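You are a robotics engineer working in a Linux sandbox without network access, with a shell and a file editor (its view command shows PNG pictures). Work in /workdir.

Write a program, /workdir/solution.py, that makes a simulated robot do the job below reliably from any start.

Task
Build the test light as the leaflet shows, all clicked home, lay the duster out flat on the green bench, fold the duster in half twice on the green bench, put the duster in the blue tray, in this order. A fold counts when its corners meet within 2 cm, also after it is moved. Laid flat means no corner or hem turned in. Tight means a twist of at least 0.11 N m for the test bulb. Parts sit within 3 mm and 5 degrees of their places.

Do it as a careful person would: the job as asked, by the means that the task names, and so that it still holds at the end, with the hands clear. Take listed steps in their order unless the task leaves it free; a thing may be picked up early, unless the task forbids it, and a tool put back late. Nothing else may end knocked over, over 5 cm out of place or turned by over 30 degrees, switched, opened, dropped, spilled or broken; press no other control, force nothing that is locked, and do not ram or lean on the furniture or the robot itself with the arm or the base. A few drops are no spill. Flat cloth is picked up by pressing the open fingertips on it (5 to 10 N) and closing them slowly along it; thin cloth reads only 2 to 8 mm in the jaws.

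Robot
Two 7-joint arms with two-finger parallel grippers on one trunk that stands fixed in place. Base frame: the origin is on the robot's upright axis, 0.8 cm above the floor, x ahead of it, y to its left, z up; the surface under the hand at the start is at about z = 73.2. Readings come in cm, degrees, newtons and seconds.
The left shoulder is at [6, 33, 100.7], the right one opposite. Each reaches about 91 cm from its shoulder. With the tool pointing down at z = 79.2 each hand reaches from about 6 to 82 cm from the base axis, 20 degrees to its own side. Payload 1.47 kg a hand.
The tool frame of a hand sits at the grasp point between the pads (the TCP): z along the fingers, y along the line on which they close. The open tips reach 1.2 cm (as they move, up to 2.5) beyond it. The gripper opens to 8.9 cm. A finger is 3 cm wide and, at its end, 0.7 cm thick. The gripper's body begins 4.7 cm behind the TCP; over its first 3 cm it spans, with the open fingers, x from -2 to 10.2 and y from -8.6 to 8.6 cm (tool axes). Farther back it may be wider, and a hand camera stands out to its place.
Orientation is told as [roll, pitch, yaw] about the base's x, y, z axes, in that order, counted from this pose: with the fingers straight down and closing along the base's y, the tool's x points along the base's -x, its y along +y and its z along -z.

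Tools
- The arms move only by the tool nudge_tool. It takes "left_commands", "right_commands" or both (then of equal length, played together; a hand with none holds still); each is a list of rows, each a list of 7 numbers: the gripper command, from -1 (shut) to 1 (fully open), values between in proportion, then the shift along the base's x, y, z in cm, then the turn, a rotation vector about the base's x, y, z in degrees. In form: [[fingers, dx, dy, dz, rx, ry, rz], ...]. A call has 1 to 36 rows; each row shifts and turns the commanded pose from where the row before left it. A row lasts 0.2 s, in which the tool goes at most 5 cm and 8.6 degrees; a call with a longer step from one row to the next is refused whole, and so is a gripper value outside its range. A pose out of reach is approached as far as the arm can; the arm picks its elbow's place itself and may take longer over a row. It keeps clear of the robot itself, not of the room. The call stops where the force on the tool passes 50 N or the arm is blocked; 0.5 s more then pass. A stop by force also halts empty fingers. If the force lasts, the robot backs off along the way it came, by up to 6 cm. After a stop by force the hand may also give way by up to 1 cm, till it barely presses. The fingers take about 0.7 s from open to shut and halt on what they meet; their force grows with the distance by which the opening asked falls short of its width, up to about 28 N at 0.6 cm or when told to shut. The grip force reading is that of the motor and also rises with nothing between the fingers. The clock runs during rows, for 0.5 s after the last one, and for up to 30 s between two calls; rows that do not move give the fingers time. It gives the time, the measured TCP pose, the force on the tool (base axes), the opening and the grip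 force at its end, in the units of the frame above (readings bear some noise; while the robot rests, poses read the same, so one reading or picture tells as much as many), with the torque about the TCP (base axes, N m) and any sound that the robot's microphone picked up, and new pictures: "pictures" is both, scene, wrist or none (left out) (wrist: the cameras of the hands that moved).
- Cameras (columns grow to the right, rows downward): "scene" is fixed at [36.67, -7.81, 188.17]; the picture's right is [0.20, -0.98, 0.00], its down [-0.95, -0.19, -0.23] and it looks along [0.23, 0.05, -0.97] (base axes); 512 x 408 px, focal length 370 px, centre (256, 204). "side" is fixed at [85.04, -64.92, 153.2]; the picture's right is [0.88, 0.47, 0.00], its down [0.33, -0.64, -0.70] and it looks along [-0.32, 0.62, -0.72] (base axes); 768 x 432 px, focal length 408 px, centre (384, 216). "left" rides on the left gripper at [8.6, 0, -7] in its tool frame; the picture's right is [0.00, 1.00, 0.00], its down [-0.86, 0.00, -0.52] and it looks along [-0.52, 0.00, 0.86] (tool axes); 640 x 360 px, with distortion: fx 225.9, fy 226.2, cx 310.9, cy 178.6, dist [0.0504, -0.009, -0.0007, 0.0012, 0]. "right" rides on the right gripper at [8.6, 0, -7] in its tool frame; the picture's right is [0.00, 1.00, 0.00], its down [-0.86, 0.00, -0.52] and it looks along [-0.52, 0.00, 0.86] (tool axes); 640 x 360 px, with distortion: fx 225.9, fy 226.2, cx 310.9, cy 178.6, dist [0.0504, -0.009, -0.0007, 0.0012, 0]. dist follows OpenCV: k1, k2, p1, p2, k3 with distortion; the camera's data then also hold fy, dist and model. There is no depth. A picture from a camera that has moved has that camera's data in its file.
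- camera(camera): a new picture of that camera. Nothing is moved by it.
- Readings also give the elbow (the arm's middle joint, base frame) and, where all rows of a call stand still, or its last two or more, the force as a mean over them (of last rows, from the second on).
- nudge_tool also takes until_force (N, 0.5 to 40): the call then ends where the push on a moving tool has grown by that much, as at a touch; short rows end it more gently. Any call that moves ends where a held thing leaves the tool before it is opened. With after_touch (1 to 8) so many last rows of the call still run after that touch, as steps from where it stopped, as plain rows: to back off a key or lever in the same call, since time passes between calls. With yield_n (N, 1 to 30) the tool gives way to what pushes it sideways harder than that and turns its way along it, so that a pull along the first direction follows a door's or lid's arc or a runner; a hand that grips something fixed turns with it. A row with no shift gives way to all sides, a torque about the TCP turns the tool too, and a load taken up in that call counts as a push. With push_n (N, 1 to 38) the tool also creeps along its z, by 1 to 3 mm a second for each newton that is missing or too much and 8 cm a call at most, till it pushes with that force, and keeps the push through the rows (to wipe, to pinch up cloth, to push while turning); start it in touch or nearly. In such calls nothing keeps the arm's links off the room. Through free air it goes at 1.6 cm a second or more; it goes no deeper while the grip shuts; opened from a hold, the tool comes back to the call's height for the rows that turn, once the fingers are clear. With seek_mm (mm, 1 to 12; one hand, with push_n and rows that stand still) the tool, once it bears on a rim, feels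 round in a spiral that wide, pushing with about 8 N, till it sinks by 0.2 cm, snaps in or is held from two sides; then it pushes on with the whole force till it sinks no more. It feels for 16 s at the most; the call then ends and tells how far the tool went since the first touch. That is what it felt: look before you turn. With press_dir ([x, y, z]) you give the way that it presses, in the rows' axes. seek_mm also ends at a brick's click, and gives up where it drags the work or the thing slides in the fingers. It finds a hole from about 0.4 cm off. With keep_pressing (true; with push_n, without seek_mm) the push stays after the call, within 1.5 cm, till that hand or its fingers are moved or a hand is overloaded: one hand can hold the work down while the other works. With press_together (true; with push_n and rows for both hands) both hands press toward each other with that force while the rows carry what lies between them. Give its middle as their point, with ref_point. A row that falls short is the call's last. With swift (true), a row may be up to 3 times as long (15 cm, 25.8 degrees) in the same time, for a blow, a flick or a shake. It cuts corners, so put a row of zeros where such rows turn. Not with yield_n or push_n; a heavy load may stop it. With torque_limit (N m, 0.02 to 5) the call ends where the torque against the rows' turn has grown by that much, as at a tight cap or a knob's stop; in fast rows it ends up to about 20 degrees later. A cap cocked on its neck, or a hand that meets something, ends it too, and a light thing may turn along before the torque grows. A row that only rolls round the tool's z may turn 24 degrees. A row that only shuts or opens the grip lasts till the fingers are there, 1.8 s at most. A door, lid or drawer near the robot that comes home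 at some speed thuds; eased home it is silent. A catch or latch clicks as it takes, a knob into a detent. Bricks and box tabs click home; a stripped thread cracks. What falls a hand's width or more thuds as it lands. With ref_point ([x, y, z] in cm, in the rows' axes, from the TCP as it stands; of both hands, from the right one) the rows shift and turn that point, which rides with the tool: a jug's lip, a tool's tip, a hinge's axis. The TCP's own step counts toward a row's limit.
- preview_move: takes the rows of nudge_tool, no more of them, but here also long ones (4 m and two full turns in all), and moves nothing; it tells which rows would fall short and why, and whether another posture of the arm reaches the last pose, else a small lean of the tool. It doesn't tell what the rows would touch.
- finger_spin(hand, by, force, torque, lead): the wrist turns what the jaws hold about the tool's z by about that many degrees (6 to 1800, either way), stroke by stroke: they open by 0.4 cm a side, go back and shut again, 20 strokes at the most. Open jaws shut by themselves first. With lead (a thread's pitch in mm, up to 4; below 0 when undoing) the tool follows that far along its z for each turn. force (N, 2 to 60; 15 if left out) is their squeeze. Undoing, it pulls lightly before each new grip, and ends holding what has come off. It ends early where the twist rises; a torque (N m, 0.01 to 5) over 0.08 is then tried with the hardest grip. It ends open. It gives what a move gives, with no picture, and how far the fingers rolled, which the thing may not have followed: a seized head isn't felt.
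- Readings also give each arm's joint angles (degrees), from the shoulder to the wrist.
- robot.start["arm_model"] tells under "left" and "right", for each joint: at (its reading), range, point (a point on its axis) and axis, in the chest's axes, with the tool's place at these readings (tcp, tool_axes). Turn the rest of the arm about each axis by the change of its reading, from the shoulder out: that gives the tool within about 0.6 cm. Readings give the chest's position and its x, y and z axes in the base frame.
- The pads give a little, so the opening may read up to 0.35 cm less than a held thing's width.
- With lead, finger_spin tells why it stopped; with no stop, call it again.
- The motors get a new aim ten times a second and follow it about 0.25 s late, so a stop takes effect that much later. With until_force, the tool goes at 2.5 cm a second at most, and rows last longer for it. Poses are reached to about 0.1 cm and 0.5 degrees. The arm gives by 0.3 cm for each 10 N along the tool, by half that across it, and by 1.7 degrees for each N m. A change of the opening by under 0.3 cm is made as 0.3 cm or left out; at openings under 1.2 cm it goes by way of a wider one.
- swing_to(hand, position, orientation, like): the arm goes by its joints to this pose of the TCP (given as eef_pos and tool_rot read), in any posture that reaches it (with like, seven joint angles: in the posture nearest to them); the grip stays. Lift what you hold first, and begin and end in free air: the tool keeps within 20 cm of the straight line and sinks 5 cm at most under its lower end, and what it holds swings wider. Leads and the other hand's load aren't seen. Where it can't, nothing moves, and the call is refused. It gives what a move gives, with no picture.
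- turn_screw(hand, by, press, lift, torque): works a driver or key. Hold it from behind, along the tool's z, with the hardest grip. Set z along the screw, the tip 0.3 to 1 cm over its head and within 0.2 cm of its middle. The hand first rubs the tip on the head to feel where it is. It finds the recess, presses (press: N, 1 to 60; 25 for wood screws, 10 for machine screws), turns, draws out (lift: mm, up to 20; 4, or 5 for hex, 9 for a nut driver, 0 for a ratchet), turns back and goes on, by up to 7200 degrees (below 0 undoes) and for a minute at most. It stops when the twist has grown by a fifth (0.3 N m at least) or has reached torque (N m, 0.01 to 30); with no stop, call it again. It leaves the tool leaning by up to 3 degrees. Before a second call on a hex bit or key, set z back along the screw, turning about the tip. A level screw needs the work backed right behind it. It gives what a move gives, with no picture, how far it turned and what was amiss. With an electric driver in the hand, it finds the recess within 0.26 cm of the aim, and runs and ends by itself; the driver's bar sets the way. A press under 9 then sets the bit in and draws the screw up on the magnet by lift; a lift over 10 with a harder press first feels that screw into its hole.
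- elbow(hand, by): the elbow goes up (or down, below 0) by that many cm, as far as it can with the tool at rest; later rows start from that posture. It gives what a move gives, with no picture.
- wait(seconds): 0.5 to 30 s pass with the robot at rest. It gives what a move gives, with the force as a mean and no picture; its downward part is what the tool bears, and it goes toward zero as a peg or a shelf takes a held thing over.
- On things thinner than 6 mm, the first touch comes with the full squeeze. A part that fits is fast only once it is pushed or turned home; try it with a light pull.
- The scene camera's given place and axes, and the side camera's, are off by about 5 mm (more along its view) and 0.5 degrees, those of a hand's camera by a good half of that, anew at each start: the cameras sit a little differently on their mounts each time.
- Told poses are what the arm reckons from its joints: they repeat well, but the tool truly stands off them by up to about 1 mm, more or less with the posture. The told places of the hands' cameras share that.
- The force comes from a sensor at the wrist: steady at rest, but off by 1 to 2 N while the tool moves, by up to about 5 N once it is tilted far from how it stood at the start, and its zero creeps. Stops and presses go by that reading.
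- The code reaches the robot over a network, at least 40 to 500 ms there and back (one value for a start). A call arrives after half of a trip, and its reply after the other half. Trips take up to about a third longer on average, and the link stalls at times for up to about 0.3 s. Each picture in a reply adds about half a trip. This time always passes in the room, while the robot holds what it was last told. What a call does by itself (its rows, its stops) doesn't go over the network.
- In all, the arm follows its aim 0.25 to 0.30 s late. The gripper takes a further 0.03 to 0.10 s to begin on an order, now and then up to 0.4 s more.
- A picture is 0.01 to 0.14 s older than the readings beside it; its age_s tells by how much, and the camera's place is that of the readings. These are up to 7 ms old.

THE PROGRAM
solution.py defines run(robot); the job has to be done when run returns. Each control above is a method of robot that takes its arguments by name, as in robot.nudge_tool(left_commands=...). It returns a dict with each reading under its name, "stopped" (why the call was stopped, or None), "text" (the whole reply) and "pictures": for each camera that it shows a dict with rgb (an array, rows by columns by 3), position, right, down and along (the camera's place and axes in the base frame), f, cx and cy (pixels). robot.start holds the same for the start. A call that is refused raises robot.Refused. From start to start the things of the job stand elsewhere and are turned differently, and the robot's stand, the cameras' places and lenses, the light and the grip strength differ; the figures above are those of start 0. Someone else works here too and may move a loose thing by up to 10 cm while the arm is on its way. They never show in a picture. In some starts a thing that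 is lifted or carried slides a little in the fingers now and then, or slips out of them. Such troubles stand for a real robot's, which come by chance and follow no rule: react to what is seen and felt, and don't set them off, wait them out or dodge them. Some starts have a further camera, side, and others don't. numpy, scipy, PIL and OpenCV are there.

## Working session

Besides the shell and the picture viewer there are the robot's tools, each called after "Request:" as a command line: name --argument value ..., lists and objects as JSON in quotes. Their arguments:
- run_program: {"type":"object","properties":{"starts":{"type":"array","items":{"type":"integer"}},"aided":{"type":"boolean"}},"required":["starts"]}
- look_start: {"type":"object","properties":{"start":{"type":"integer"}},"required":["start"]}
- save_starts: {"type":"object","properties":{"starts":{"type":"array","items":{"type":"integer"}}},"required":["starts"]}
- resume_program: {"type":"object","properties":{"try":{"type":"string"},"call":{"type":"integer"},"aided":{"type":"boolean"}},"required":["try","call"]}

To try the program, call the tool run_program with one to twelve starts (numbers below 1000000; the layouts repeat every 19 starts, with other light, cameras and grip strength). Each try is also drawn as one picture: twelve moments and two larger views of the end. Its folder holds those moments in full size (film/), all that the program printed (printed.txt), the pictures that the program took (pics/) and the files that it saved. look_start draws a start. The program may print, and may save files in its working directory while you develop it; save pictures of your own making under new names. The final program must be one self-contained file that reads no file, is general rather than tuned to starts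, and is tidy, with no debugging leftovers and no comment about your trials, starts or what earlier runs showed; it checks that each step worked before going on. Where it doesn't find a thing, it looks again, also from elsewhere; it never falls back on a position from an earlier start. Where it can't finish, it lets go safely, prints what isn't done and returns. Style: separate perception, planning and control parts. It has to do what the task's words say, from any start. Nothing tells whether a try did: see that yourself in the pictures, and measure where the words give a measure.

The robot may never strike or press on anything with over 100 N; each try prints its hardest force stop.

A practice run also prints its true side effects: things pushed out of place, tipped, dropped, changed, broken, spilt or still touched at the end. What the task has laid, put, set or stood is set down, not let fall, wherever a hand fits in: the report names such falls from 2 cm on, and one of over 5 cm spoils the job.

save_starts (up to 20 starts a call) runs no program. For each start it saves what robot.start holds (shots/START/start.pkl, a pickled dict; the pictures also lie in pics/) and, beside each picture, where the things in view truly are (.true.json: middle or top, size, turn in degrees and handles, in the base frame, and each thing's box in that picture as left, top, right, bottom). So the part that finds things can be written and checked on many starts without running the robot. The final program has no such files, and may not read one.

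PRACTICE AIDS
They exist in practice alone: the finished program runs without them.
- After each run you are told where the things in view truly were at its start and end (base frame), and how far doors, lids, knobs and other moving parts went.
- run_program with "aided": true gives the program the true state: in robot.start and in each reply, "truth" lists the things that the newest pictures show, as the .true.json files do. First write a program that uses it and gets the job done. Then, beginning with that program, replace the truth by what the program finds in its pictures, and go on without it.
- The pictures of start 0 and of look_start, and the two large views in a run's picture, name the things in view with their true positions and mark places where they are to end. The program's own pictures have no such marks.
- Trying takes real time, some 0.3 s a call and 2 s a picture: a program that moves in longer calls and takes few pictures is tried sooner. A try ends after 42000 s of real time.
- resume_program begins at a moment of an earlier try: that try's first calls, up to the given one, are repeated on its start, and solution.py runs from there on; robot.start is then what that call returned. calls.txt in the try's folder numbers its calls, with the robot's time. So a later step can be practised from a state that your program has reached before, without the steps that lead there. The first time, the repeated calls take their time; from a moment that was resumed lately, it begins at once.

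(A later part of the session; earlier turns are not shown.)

```bash
cd /workdir && cat src/60_hand.py src/40_arm.py
```

```text
# ======================================================================================
# Control
# ======================================================================================


class Link:
    """The connection to the robot; it keeps the newest readings and the sounds of catches."""

    def __init__(self, robot):
        self.robot, self.reading, self.sounds = robot, robot.start, []

    def call(self, name, **arguments):
        try:
            reply = getattr(self.robot, name)(**arguments)
        except self.robot.Refused as refusal:
            raise Refusal(f"{name} was refused: {refusal}") from None
        if "left_eef_pos" in reply:
            self.reading = reply
        heard = " ".join(line for line in reply["text"].splitlines() if line.startswith("heard"))
        self.sounds += re.findall("snap|pop", heard.replace("click", "snap"))
        return reply


class Team:
    """One hand, or both in step. Stations and rows are lists with an entry for each hand."""

    def __init__(self, *hands):
        self.hands, self.link = hands, hands[0].link

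    @property
    def poses(self):
        return np.array([hand.pose for hand in self.hands])

    def play(self, rows, push=0, **options):
        """Plays the rows, pressing down with that push, and tells why they were stopped, if they were."""
        if push:
            options.update(push_n=push, press_dir=[0, 0, -1])
        for first in range(0, len(rows), 36):
            commands = {f"{hand.side}_commands": list(own) for hand, own in zip(self.hands, zip(*rows[first:first + 36]))}
            stop = self.link.call("nudge_tool", **commands, **options)["stopped"]
            for hand in self.hands if stop or push else ():
                hand.commanded = None
                if re.search(f"{hand.side} hand.*(blocked|force on the tool passed)", stop or ""):
                    hand.setbacks.append(hand.pose)
            if stop:
                return stop
        return ""

    def leg(self, start, end, step, least=1):
        """The stations on the way from one to the next."""
        count = max(len(hand.way(*ends, step, least)) for hand, *ends in zip(self.hands, start, end))
        return list(zip(*(hand.way(*ends, step, count) for hand, *ends in zip(self.hands, start, end))))

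    def follow(self, path, openings, **options):
        """Plays a row, with its opening, from each station of the path to the next."""
        for hand, end in zip(self.hands, path[-1]):
            hand.commanded = hand.frame @ end
        return self.play([[hand.row(*ends, opening) for hand, *ends in zip(self.hands, start, end)]
                          for start, end, opening in zip(path, path[1:], openings)], **options)

    def move(self, *stations, opening=None, step=4.5, **options):
        """Sets the opening, then moves straight through the stations. An unasked stop is a mishap.

        The move goes on if a held thing seems to be lost, since that is also felt when the fingertips leave a surface.
        """
        for _ in range(4):
            path = [[hand.aim for hand in self.hands]] * (1 + any(opening not in (None, hand.asked) for hand in self.hands))
            for station in stations:
                path += self.leg(path[-1], station, step)
            stop = self.follow(path, [opening] * len(path), **options)
            if "left the tool" not in stop:
                break
            misses = length((path - self.poses)[..., :3, 3]).sum(1)
            stations = path[np.argmin(misses[:-1]) + 1:]
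        if stop and not ("until_force" in options and "asked" in stop):
            raise Mishap(stop)
        return stop

    def glide(self, stations, openings, step):
        """Moves straight through the stations, while the fingers pass smoothly through an opening for each."""
        path, widths = [[hand.aim for hand in self.hands]], [self.hands[0].asked]
        for station, opening in zip(stations, openings):
            leg = self.leg(path[-1], station, step, max(abs(opening - widths[-1]) / 1.3, 1))
            path, widths = path + leg, widths + list(np.linspace(widths[-1], opening, len(leg) + 1)[1:])
        stop = self.follow(path, widths[1:])
        if stop or length((self.poses - path[-1])[:, :3, 3]).max() > 1:
            raise Mishap(stop or "the arm falls short")

    def slide(self, stations):
        """Comes down to the first station, and slides through the others under a light push."""
        self.move(stations[0], step=2.5)
        force_error = np.clip(max(hand.read("wrist_force")[2] for hand in self.hands), 0, 5)
        path = [stations[0]] * 6 + [poses for start, end in zip(stations, stations[1:]) for poses in self.leg(start, end, 2)]
        self.follow(path, [None] * len(path), push=4.5 + force_error)

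    def fingers(self, *openings, **options):
        """Drives the fingers through the openings, a row each."""
        return self.play([[hand.row(np.eye(4), np.eye(4), opening) for hand in self.hands] for opening in openings], **options)


class Hand:
    """Moves one hand and takes pictures with its camera, all in the work frame."""

    def __init__(self, link, side):
        self.link, self.side = link, side
        self.arm = Arm(link.robot.start, side)
        self.frame = np.eye(4)
        self.asked = FULL_OPENING
        self.told_mount = inverse(self.pose) @ View.told_pose(link.robot.start["pictures"][side])
        self.mount = self.told_mount
        self.commanded, self.is_calibrated, self.setbacks = None, False, []
        self.force_zero = self.torque_zero = np.zeros(3)

    def read(self, name):
        return np.array(self.link.reading[f"{self.side}_{name}"])

    @property
    def pose(self):
        rotation = Rotation.from_euler("xyz", self.read("tool_rot"), degrees=True).as_matrix() @ TOOL_DOWN
        return inverse(self.frame) @ pose_of(self.read("eef_pos"), rotation)

    @property
    def aim(self):
        """The pose that the next row starts from."""
        if self.commanded is not None and length(self.commanded[:3, 3] - self.read("eef_pos")) < 0.25:
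            return inverse(self.frame) @ self.commanded
        return self.pose

    @property
    def opening(self):
        return float(self.read("gripper_width"))

    @property
    def shoulder(self):
        return apply(inverse(self.frame), self.arm.shoulder)

    @property
    def stands(self):
        """Points on this arm's foot, and on the other arm's foot and shoulder."""
        return apply(inverse(self.frame), np.concatenate([STAND + self.arm.shoulder, OTHER_ARM + self.arm.shoulder * (1, -1, 1)]))

    def outward(self, point):
        return bearing(np.asarray(point)[..., :2] - self.shoulder[:2])

    def way(self, start, end, step, least=1):
        """Poses from start to end, turning the wrist the way round that keeps it off its stops."""
        ends = []
        for pose in (start, end):
            (azimuth, lean), middle = azimuth_and_lean(pose), self.outward(pose[:3, 3])
            ends.append(np.r_[pose[:3, 3], middle + wrap(azimuth - middle), lean])
        change = ends[1] - ends[0]
        count = int(np.ceil(max(least, length(change[:3]) / step, (abs(change[3]) + length(change[4:])) / 8.4)))
        return [pose_of(s[:3], attitude(s[3], s[4:])) for s in np.linspace(*ends, count + 1)[1:]]

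    def row(self, start, end, opening=None):
        """One row of a move, in the robot's axes."""
        if opening is not None:
            self.asked = opening
        shift = self.frame[:3, :3] @ (end[:3, 3] - start[:3, 3])
        twist = self.frame[:3, :3] @ turn_vector(end[:3, :3] @ start[:3, :3].T)
        return [float(v) for v in (np.clip(2 * self.asked / FULL_OPENING - 1, -1, 1), *shift, *twist)]

    def move(self, *stations, **options):
        return Team(self).move(*([station] for station in stations), **options)

    def fingers(self, *openings, **options):
        return Team(self).fingers(*openings, **options)

    def nudge(self, shift=(0, 0, 0), twist=(0, 0, 0), count=1, **options):
        """Shifts and turns the commanded pose by so much in all, in `count` rows."""
        step = pose_of(np.divide(shift, count), turn(np.divide(twist, count)))
        if self.commanded is not None:
            before = inverse(self.frame) @ self.commanded
            self.commanded = self.frame @ pose_of(before[:3, 3] + shift, turn(twist) @ before[:3, :3])
        return Team(self).play([[self.row(np.eye(4), step)]] * count, **options)

    def swing(self, pose, posture):
        """Goes to the pose by the joints."""
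        target, self.commanded = self.frame @ pose, None
        angles = Rotation.from_matrix(target[:3, :3] @ TOOL_DOWN).as_euler("xyz", degrees=True)
        reply = self.link.call("swing_to", hand=self.side, position=target[:3, 3].tolist(),
                               orientation=angles.tolist(), like=posture.tolist())
        if reply["stopped"]:
            raise Mishap(reply["stopped"])
        self.commanded = target

    @contextmanager
    def venturing(self, pose, mishaps=Mishap):
        """Notes the pose as a setback if it ends in such a mishap, so that later plans try something else."""
        try:
            yield
        except mishaps:
            self.setbacks.append(pose)
            raise

    def travel(self, space, goal, opening=None, load=None):
        """Goes to the goal by a way that is clear of the obstacles, and arrives with that opening."""
        with self.venturing(goal, (NoWay, Refusal)):
            try:
                self.follow(space, goal, opening or self.opening, load, direct=True)
            except (NoWay, Refusal):
                self.raise_elbow(drift=45)
                self.follow(space, goal, opening or self.opening, load, direct=False)
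        if not np.allclose(self.aim, goal) or opening not in (None, self.asked):
            self.move(goal, opening=opening, step=2.5)

    def follow(self, space, goal, opening, load, direct):
        """Goes up to a route's first stop and swings on to the others, or goes there straight if the swing is refused.

        If the arm comes up in another posture than foreseen, it would swing another way, so the route is planned anew.
        """
        for _ in range(2):
            (pose, posture), *stops = space.route(self, goal, opening, load, direct)
            if not np.allclose(pose, self.aim):
                self.move(pose, step=3)
            if np.abs(self.read("joint angles") - posture).max() < 20:
                break
        for pose, posture in stops:
            try:
                self.swing(pose, posture)
            except Refusal:
                straight = self.arm.follow(self.read("joint angles"), self.frame @ np.array(self.way(self.aim, pose, 2)))
                if not space.passable(self, straight, self.opening, 1.2, load):
                    raise
                self.move(pose)
                if length((self.pose - pose)[:3, 3]) > 1:
                    raise

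    def drag(self, space, poses, opening):
        """Comes down on cloth from the first pose, slides it through the next ones, and goes up to the last."""
        if poses is None:
            raise NoWay("there is no room to drag it")
        self.travel(space, poses[0], opening)
        Team(self).slide(poses[1:-1, None])
        self.move(raised(self.pose, 2), poses[-1], step=3)

    def raise_elbow(self, drift=15):
        """Brings the arm back to its usual posture if it has drifted from it by that angle."""
        if abs(self.read("joint angles")[2]) > drift:
            self.link.call("elbow", hand=self.side, by=20)

    def rest(self):
        """Lets the arm settle in free air, and takes the force felt there as zero."""
        self.link.call("wait", seconds=0.5)
        self.force_zero, self.torque_zero = self.read("wrist_force"), self.read("ft_torque")

    @property
    def force(self):
        return (self.read("wrist_force") - self.force_zero) @ self.frame[:3, :3]

    @property
    def twist(self):
        """The torque that resists a clockwise turn."""
        return (self.read("ft_torque") - self.torque_zero)[2]

    def touch(self, pose, beyond, doubt=np.inf, force=3.0, step=0.2):
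        """Goes down slowly to the pose and a little beyond, and tells how far above the pose something was touched.

        The force reading wavers in motion, so a touch more than `doubt` above the pose counts only if it repeats.
        """
        before = np.inf
        while True:
            self.move(raised(pose, -beyond), step=step, until_force=force)
            height = self.pose[2, 3] - pose[2, 3]
            if height < doubt or height > before - 0.1:
                return height
            before = height

    def bear(self, force, until=lambda: False):
        """Pushes straight down with that force, in steps that allow for the arm's give."""
        for _ in range(12):
            felt = self.force
            if until() or abs(force - felt[2]) < 2 and length(felt[:2]) < 2.5:
                return
            arm = self.pose[:3, 3] - self.shoulder
            give = (length(arm[:2]) * UP - arm[2] * unit(arm * [1, 1, 0])) * length(arm[:2]) / ARM_STIFFNESS
            change = np.clip(force - felt[2], -18, 9 if felt[2] < 16 else 4)
            self.nudge(at_height(felt / 30, 0) - give * change, count=3)

    def let_go(self):
        """Sets down whatever the hand may hold, opens it a little and lifts it clear."""
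        if self.asked == 0 and self.opening > 0.12:
            with suppress(Mishap):
                self.rest()
                self.touch(raised(self.pose, -self.pose[2, 3]), 0, doubt=0, step=0.5)
            self.fingers(*[self.opening + 1.3] * 2)
        if self.pose[2, 3] < 13:
            with suppress(Mishap):
                self.move(raised(self.pose, 3), step=1)

    def camera_model(self):
        """The hand's camera in the tool frame, with the fingers open."""
        return View(self.link.robot.start["pictures"][self.side], self.mount, np.eye(4), FULL_OPENING)

    def view(self):
        picture = self.link.call("camera", camera=self.side)["pictures"][self.side]
        tool = inverse(self.frame) @ View.told_pose(picture) @ inverse(self.told_mount)
        return View(picture, tool @ self.mount, tool, self.opening)


# ======================================================================================
# Planning
# ======================================================================================


class Arm:
    """Kinematics of one arm in the base frame, for many postures at once."""

    def __init__(self, start, side):
        model, chest = start["arm_model"][side], np.array(start["chest position"])
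        self.zero = np.array(model["at"])
        self.low, self.high = np.array(model["range"]).T
        self.points, self.axes = np.array(model["point"]) + chest, unit(model["axis"])
        self.tool = pose_of(np.array(model["tcp"]) + chest, turn(turn_vector(np.array(model["tool_axes"]).T)))
        self.shoulder = self.points[0]

    def chain(self, joints):
        """Tool poses, joint places and joint axes for postures of shape (n, 7)."""
        motion = np.broadcast_to(np.eye(4), (len(joints), 4, 4))
        places, axes = [], []
        for point, axis, angle in zip(self.points, self.axes, (joints - self.zero).T):
            places.append(motion[:, :3, :3] @ point + motion[:, :3, 3])
            axes.append(motion[:, :3, :3] @ axis)
            rotation = turn(angle[:, None] * axis)
            motion = motion @ pose_of(point - rotation @ point, rotation)
        return motion @ self.tool, np.stack(places, 1), np.stack(axes, 1)

    def refine(self, joints, poses, rounds, ease=np.ones(7)):
        """Moves the postures toward the tool poses, and tells which get there with room to spare."""
        for _ in range(rounds):
            tool, places, axes = self.chain(joints)
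            twist = np.radians(turn_vector(poses[:, :3, :3] @ np.swapaxes(tool[:, :3, :3], 1, 2)))
            error = np.concatenate([(poses[:, :3, 3] - tool[:, :3, 3]) / 30, twist], 1)
            rates = np.concatenate([np.cross(axes, tool[:, None, :3, 3] - places) / 30, axes], 2) * ease[:, None]
            normal = rates @ np.swapaxes(rates, 1, 2) + 1e-3 * np.eye(7)
            step = ease * np.degrees(np.linalg.solve(normal, rates @ error[..., None])[..., 0])
            joints = joints + step * np.minimum(1, 20 / (np.abs(step).max(1, keepdims=True) + 1e-9))
        inside = np.all((joints > self.low + 3) & (joints < self.high - 3), 1)
        return joints, inside & (length(error) < 2e-3) & (joints[:, 3] > 24)

    def solve(self, poses):
        """Elbow-up postures for tool poses (n, 4, 4), and which of them are reached."""
        joints = np.tile([0.0, 15, 0, 105, 0, 60, 0], (len(poses), 1))
        wrist = poses[:, :3, 3] - 24 * poses[:, :3, 2]
        joints[:, 0] = bearing(wrist - self.shoulder) * np.sign(self.axes[0, 2])
        tool, _, axes = self.chain(joints)
        roll = np.swapaxes(tool[:, :3, :3], 1, 2) @ poses[:, :3, :3]
        sense = np.sign(np.sum(axes[:, 6] * tool[:, :3, 2], 1))
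        joints[:, 6] = sense * np.degrees(np.arctan2(roll[:, 1, 0] - roll[:, 0, 1], roll[:, 0, 0] + roll[:, 1, 1]))
        return self.refine(joints, poses, 16, np.array([1, 1, 0.5, 1, 1, 1, 1]))

    def follow(self, joints, poses):
        """The postures that the arm passes from `joints` along the poses, or None if it can't follow them."""
        postures = [np.array([joints], float)]
        for pose in poses:
            posture, reached = self.refine(postures[-1], pose[None], 4)
            if not reached[0]:
                return None
            postures.append(posture)
        return np.concatenate(postures)
```

```bash
cd /workdir && cp /tmp/src_185/60_hand.py src/ && grep -n "def turn\b\|def turn(\|def turn_vector\|def pose_of\|def attitude\|def azimuth_and_lean\|def shifted" -A7 src/00_head.py | head -90; ls runs | tail -8; cat runs/193*/log.txt | tail -30; cat dev/ed.py
```

```text
73:def turn(vector):
74-    return Rotation.from_rotvec(np.asarray(vector, float), degrees=True).as_matrix()
75-
76-
77:def turn_vector(rotation):
78-    return Rotation.from_matrix(rotation).as_rotvec(degrees=True)
79-
80-
81:def pose_of(position=(0, 0, 0), rotation=np.eye(3)):
82-    position, rotation = np.asarray(position, float), np.asarray(rotation, float)
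83-    pose = np.zeros(np.broadcast_shapes(position.shape[:-1], rotation.shape[:-2]) + (4, 4))
84-    pose[..., :3, :3], pose[..., :3, 3], pose[..., 3, 3] = rotation, position, 1
85-    return pose
86-
87-
88-def inverse(pose):
--
96:def shifted(pose, offset):
97-    return pose_of(offset) @ pose
98-
99-
100-def raised(pose, dz):
101-    return shifted(pose, UP * dz)
102-
103-
104:def attitude(azimuth, lean=(0, 0)):
105-    """Tool rotation: the camera side faces `azimuth`, the fingers lean by the level vector `lean`."""
106-    return turn([lean[1], -lean[0], 0]) @ turn(UP * (azimuth + 180)) @ TOOL_DOWN
107-
108-
109:def azimuth_and_lean(rotation):
110-    axis = rotation[:3, 2]
111-    lean = unit(axis[:2]) * np.degrees(np.arctan2(length(axis[:2]), -axis[2]))
112-    return bearing(turn([-lean[1], lean[0], 0]) @ rotation[:3, 0]), lean
113-
114-
115-def grid(low, high, step):
116-    """Points of a level raster, indexed [x, y]."""
188_start227
189_start225
191_start229
191_start241
191_start244
191_start263
192_start225
193_start225
1277  plan left 24>24 w1.4 o3.2 grip[ 2.39 -0.    1.2 ] to [ 3.1 15.7]
1277 route from [ 3.59 15.86  6.75] [   5.5    6.9   -2.9  149.1  -35.5    0.1 -143.6]
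1277      [ 3.59 15.86 12.  ] [   0.   -3.    7.  150.  -12.   10. -163.]
1277      [ 1.9  16.03  9.  ] [  7.  23.   0. 109.   2.  73.   4.]
1295    #2 heard: pop
1298 now [ 1.96 16.03  4.58] (np.float64(-15.01697798153414), array([-23.11,   6.1 ])) [  8.   27.3  -0.6 110.    2.5  66.6   3.3] 1.36
def sub(f,a,b,n=1):
    f='/workdir/src/'+f if not '/' in f else f
    import glob; f=glob.glob(f+'*')[0]
    s=open(f).read(); assert s.count(a)>=1,(f,a); open(f,'w').write(s.replace(a,b) if n==0 else s.replace(a,b,n))
def block(f,start,end,new):
    """replace from the line holding `start` up to (not including) the text `end` (None: end of file)"""
    import glob; f=glob.glob('/workdir/src/'+f+'*')[0]
    s=open(f).read(); i=s.index(start); j=len(s) if end is None else s.index(end,i+len(start)); open(f,'w').write(s[:i]+new+s[j:])
```

```bash
cd /workdir && ./build.sh >/dev/null && cat >> dev/sw.py <<'E'
a,b=st[0][0],st[-1][0]
v=turn_vector(b[:3,:3]@a[:3,:3].T); print('rotvec',v)
for vv in (v, v-unit(v)*360):
    f=np.linspace(0,1,13)[:,None]
    Q=pose_of(a[:3,3]+f*(b-a)[:3,3],turn(f*vv)@a[:3,:3]); print(np.c_[Q[:,:3,3],bearing(Q[:,:3,0]),sp.clearance(Q,1.4,load)].T)
Q=np.array(h.way(a,b,3,12)); print(np.c_[Q[:,:3,3],bearing(Q[:,:3,0]),sp.clearance(Q,1.4,load)].T)
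E
python dev/sw.py; grep -n "" runs/188_start225/calls.txt | sed -n 410,432p | cut -c1-260
```

```text
(np.float64(166.0), array([23.3, -5.8])) (np.float64(-14.999999999999996), array([-23.2,   6.2])) -20.166604397268696
[[  10.1    7.    -7.5  149.6  -33.3   -0.7 -145.4]
 [   7.4   27.3    0.2  110.     2.1   66.6    3.7]]
[ 3.6 16.1 12. ] [   4.8   -3.4    2.1  150.3  -12.5    9.4 -162.8]
[ 1.9 16.   9. ] [  7.4  22.8   0.2 108.6   2.   72.5   3.9]
[[   3.6   16.1   12.   166.     3. ]
 [   4.2   16.6   11.  -170.1    3. ]
 [   4.5   16.9   10.2 -147.5    3. ]
 [   4.6   17.1    9.5 -125.3    3. ]
 [   4.4   17.2    9.  -103.     2.5]
 [   4.    17.1    8.7  -80.8    3. ]
 [   3.5   16.9    8.6  -59.1    3. ]
 [   2.7   16.5    8.7  -37.5    3. ]
 [   1.9   16.     9.   -15.     3. ]]
rotvec [ -0.   0. 179.]
[[   3.6    3.4    3.3    3.1    3.     2.9    2.7    2.6    2.5    2.3    2.2    2.     1.9]
 [  16.1   16.1   16.1   16.1   16.1   16.1   16.1   16.    16.    16.    16.    16.    16. ]
 [  12.    11.8   11.5   11.2   11.    10.8   10.5   10.2   10.     9.8    9.5    9.2    9. ]
 [ 166.  -179.1 -164.2 -149.2 -134.3 -119.4 -104.5  -89.6  -74.7  -59.8  -44.8  -29.9  -15. ]
 [   3.     3.     3.     3.     2.6    0.5    0.     0.1    1.9    2.7    2.7    3.     3. ]]
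[[  3.6   3.4   3.3   3.1   3.    2.9   2.7   2.6   2.5   2.3   2.2   2.    1.9]
 [ 16.1  16.1  16.1  16.1  16.1  16.1  16.1  16.   16.   16.   16.   16.   16. ]
 [ 12.   11.8  11.5  11.2  11.   10.8  10.5  10.2  10.    9.8   9.5   9.2   9. ]
 [166.  150.9 135.8 120.8 105.7  90.6  75.5  60.4  45.3  30.2  15.2   0.1 -15. ]
 [  3.    3.    3.    3.    3.    3.    3.    3.    3.    3.    3.    3.    3. ]]
[[   3.5    3.4    3.4    3.3    3.3    3.2    3.1    3.1    3.     3.     2.9    2.8    2.8    2.7    2.7    2.6    2.6    2.5    2.4    2.4    2.3    2.3    2.2    2.1    2.1    2.     2.     1.9]
 [  16.1   16.1   16.1   16.1   16.1   16.1   16.1   16.1   16.1   16.1   16.1   16.1   16.1   16.1   16.    16.    16.    16.    16.    16.    16.    16.    16.    16.    16.    16.    16.    16. ]
 [  11.9   11.8   11.7   11.6   11.5   11.4   11.2   11.1   11.    10.9   10.8   10.7   10.6   10.5   10.4   10.3   10.2   10.1   10.     9.9    9.8    9.6    9.5    9.4    9.3    9.2    9.1    9. ]
 [ 172.9  179.6 -173.8 -167.4 -161.1 -154.8 -148.6 -142.4 -136.2 -129.9 -123.6 -117.3 -110.9 -104.5  -98.1  -91.7  -85.4  -79.1  -72.8  -66.6  -60.4  -54.2  -47.9  -41.6  -35.2  -28.6  -21.9  -15. ]
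 [   3.     3.     3.     3.     3.     3.     3.     3.     3.     3.     3.     3.     3.     3.     3.     3.     3.     3.     3.     3.     3.     3.     3.     3.     3.     3.     3.     3. ]]
410:410 721.1 s camera
411:411 725.3 s nudge_tool
412:412 730.3 s swing_to
413:413 732.2 s nudge_tool
414:414 733.3 s wait
415:415 733.5 s camera
416:416 735.8 s nudge_tool
417:417 737.5 s nudge_tool
418:418 738.7 s nudge_tool
419:419 740.3 s nudge_tool
420:420 743.4 s swing_to
421:421 744.5 s wait
422:422 745.7 s nudge_tool
423:423 746.8 s nudge_tool
424:424 748.1 s nudge_tool
425:425 749.3 s nudge_tool
426:426 750.4 s nudge_tool
427:427 752.1 s swing_to
428:428 753.8 s nudge_tool
429:429 754.9 s wait
430:430 755.0 s camera
431:431 756.8 s swing_to
432:432 758.0 s wait
```

```bash
cd /workdir && python - <<'E'
import sys; sys.path.insert(0,'dev')
from ed import *
block('45','    def can_swing(','    def detours(','''    def can_swing(self, hand, start, end, load):
        """Whether the way by the joints is clear between two stops, each a pose with its posture.

        The arm may also take the straight way, so low over the bench that one has to be clear as well.
        """
        (first, last), postures = zip(start, end)
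        count = int(np.ptp(postures, axis=0).max() / 7 + length((last - first)[:3, 3]) / 3) + 2
        twists = np.linspace(0, turn_vector(last[:3, :3] @ first[:3, :3].T), count)
        straight = pose_of(np.linspace(first[:3, 3], last[:3, 3], count), turn(twists) @ first[:3, :3])
        return (self.passable(hand, np.linspace(*postures, count), hand.opening, 2, load)
                and np.all(self.clearance(straight[straight[:, 2, 3] < 18], hand.opening, load) >= 1.2))

''')
E
./build.sh >/dev/null; python dev/sw.py | head -16; ./build.sh dev/trace.py dev/x1.py dev/v.py; awk 'length>130' src/*.py
```

```text
(np.float64(166.0), array([23.3, -5.8])) (np.float64(-14.999999999999996), array([-23.2,   6.2])) -20.166604397268696
[[  10.1    7.    -7.5  149.6  -33.3   -0.7 -145.4]
 [   7.4   27.3    0.2  110.     2.1   66.6    3.7]]
[ 3.6 16.1 12. ] [   4.8   -3.4    2.1  150.3  -12.5    9.4 -162.8]
[ 1.9 16.  12. ] [  7.3  20.2   0.2 107.    2.   76.7   4.1]
[[   3.6   16.1   12.   166.     3. ]
 [   4.3   16.6   11.3 -170.1    3. ]
 [   4.7   17.    10.8 -147.4    3. ]
 [   4.7   17.2   10.4 -125.1    3. ]
 [   4.6   17.3   10.3 -102.8    3. ]
 [   4.2   17.2   10.3  -80.6    3. ]
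 [   3.6   16.9   10.6  -59.     3. ]
 [   2.8   16.5   11.2  -37.4    3. ]
 [   1.9   16.    12.   -15.     3. ]]
rotvec [ -0.   0. 179.]
[[   3.6    3.4    3.3    3.1    3.     2.9    2.7    2.6    2.5    2.3    2.2    2.     1.9]
```

Request:
resume_program --try "188_start225" --call 418 --aided true

```text
start 225: the program ran to its end; ended at 754 s after 8 calls; force stops 0; side effects: wl post is still touched; picture: runs/194_start225/film.png
truly, at the start (base frame, cm): skirt ring middle [36.4, 0.4, 75.1], turned -64.0 degrees; bulb holder middle [54.6, 24.3, 76.2], turned 142.0 degrees; test bulb middle [41.4, 13.3, 76.1], turned 180.0 degrees; switch module middle [35.3, 30.5, 75.4], turned 71.0 degrees; fuse bridge middle [44.9, 21.2, 74.9], turned 59.0 degrees; pilot neon middle [65.0, 25.9, 74.9], turned 72.0 degrees; probe terminal middle [67.9, 19.6, 74.9], turned -24.0 degrees; duster middle [48.5, 39.1, 75.8], its own corners [[38.8, 40.5, 74.3], [46.3, 34.9, 74.3], [50.8, 37.5, 77.3], [50.8, 50.3, 74.5]], 29% lying open; green bench top [67.2, -4.9, 74.2], turned -78.0 degrees; blue tray top [36.8, 63.7, 74.6], turned -78.0 degrees; solder reel middle [56.6, -19.5, 78.6], turned -78.0 degrees; blue tray middle [36.8, 63.7, 75.6], turned -78.0 degrees; folded beige shorts middle [54.0, -22.7, 76.6], turned -76.0 degrees; folded beige shorts middle [52.5, -24.5, 75.0], turned -79.0 degrees; red tape middle [52.1, -29.2, 78.4], turned -78.0 degrees; leaflet middle [80.5, 25.6, 87.5], turned -78.0 degrees
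truly, at the end (base frame, cm): skirt ring middle [50.0, 15.6, 79.1], turned 11.0 degrees; bulb holder middle [50.0, 15.6, 78.4], turned -143.0 degrees; test bulb middle [50.0, 15.6, 82.2], turned 105.0 degrees; switch module middle [51.2, 10.0, 77.6], turned -77.0 degrees; fuse bridge middle [54.3, 5.3, 77.5], turned -77.0 degrees; pilot neon middle [65.0, 25.9, 74.9], turned 72.0 degrees; probe terminal middle [49.5, 26.4, 76.4], turned -88.0 degrees; duster middle [48.5, 39.1, 75.8], its own corners [[38.8, 40.5, 74.3], [46.3, 34.9, 74.3], [50.8, 37.5, 77.3], [50.8, 50.3, 74.5]], 29% lying open; green bench top [67.2, -4.9, 74.2], turned -78.0 degrees; red tape middle [52.1, -29.2, 78.4], turned -78.0 degrees; folded beige shorts middle [54.0, -22.7, 76.6], turned -76.0 degrees; folded beige shorts middle [52.5, -24.5, 75.0], turned -79.0 degrees; solder reel middle [56.6, -19.5, 78.6], turned -78.0 degrees; leaflet middle [80.5, 25.6, 87.5], turned -78.0 degrees; blue tray middle [36.8, 63.7, 75.6], turned -78.0 degrees; dish middle [76.0, -21.4, 75.3], turned -78.0 degrees
```

```bash
cd /workdir && ./build.sh && wc -l solution.py && diff solution.py runs/188_start215/solution.py; cp -r src /tmp/src_195; python -c "import ast;ast.parse(open('solution.py').read())"
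```

```text
2425 solution.py
923,932c923,925
<         """Whether the way by the joints is clear between two stops, each a pose with its posture.
< 
<         The arm may also take the straight way, so low over the bench that one has to be clear as well.
<         """
<         (first, last), postures = zip(start, end)
<         count = int(np.ptp(postures, axis=0).max() / 7 + length((last - first)[:3, 3]) / 3) + 2
<         twists = np.linspace(0, turn_vector(last[:3, :3] @ first[:3, :3].T), count)
<         straight = pose_of(np.linspace(first[:3, 3], last[:3, 3], count), turn(twists) @ first[:3, :3])
<         return (self.passable(hand, np.linspace(*postures, count), hand.opening, 2, load)
<                 and np.all(self.clearance(straight[straight[:, 2, 3] < 18], hand.opening, load) >= 1.2))
---
>         """Whether the way by the joints is clear between two stops, each a pose with its posture."""
>         count = int(np.abs(start[1] - end[1]).max() / 7 + length((start[0] - end[0])[:3, 3]) / 3) + 2
>         return self.passable(hand, np.linspace(start[1], end[1], count), hand.opening, 2, load)
```

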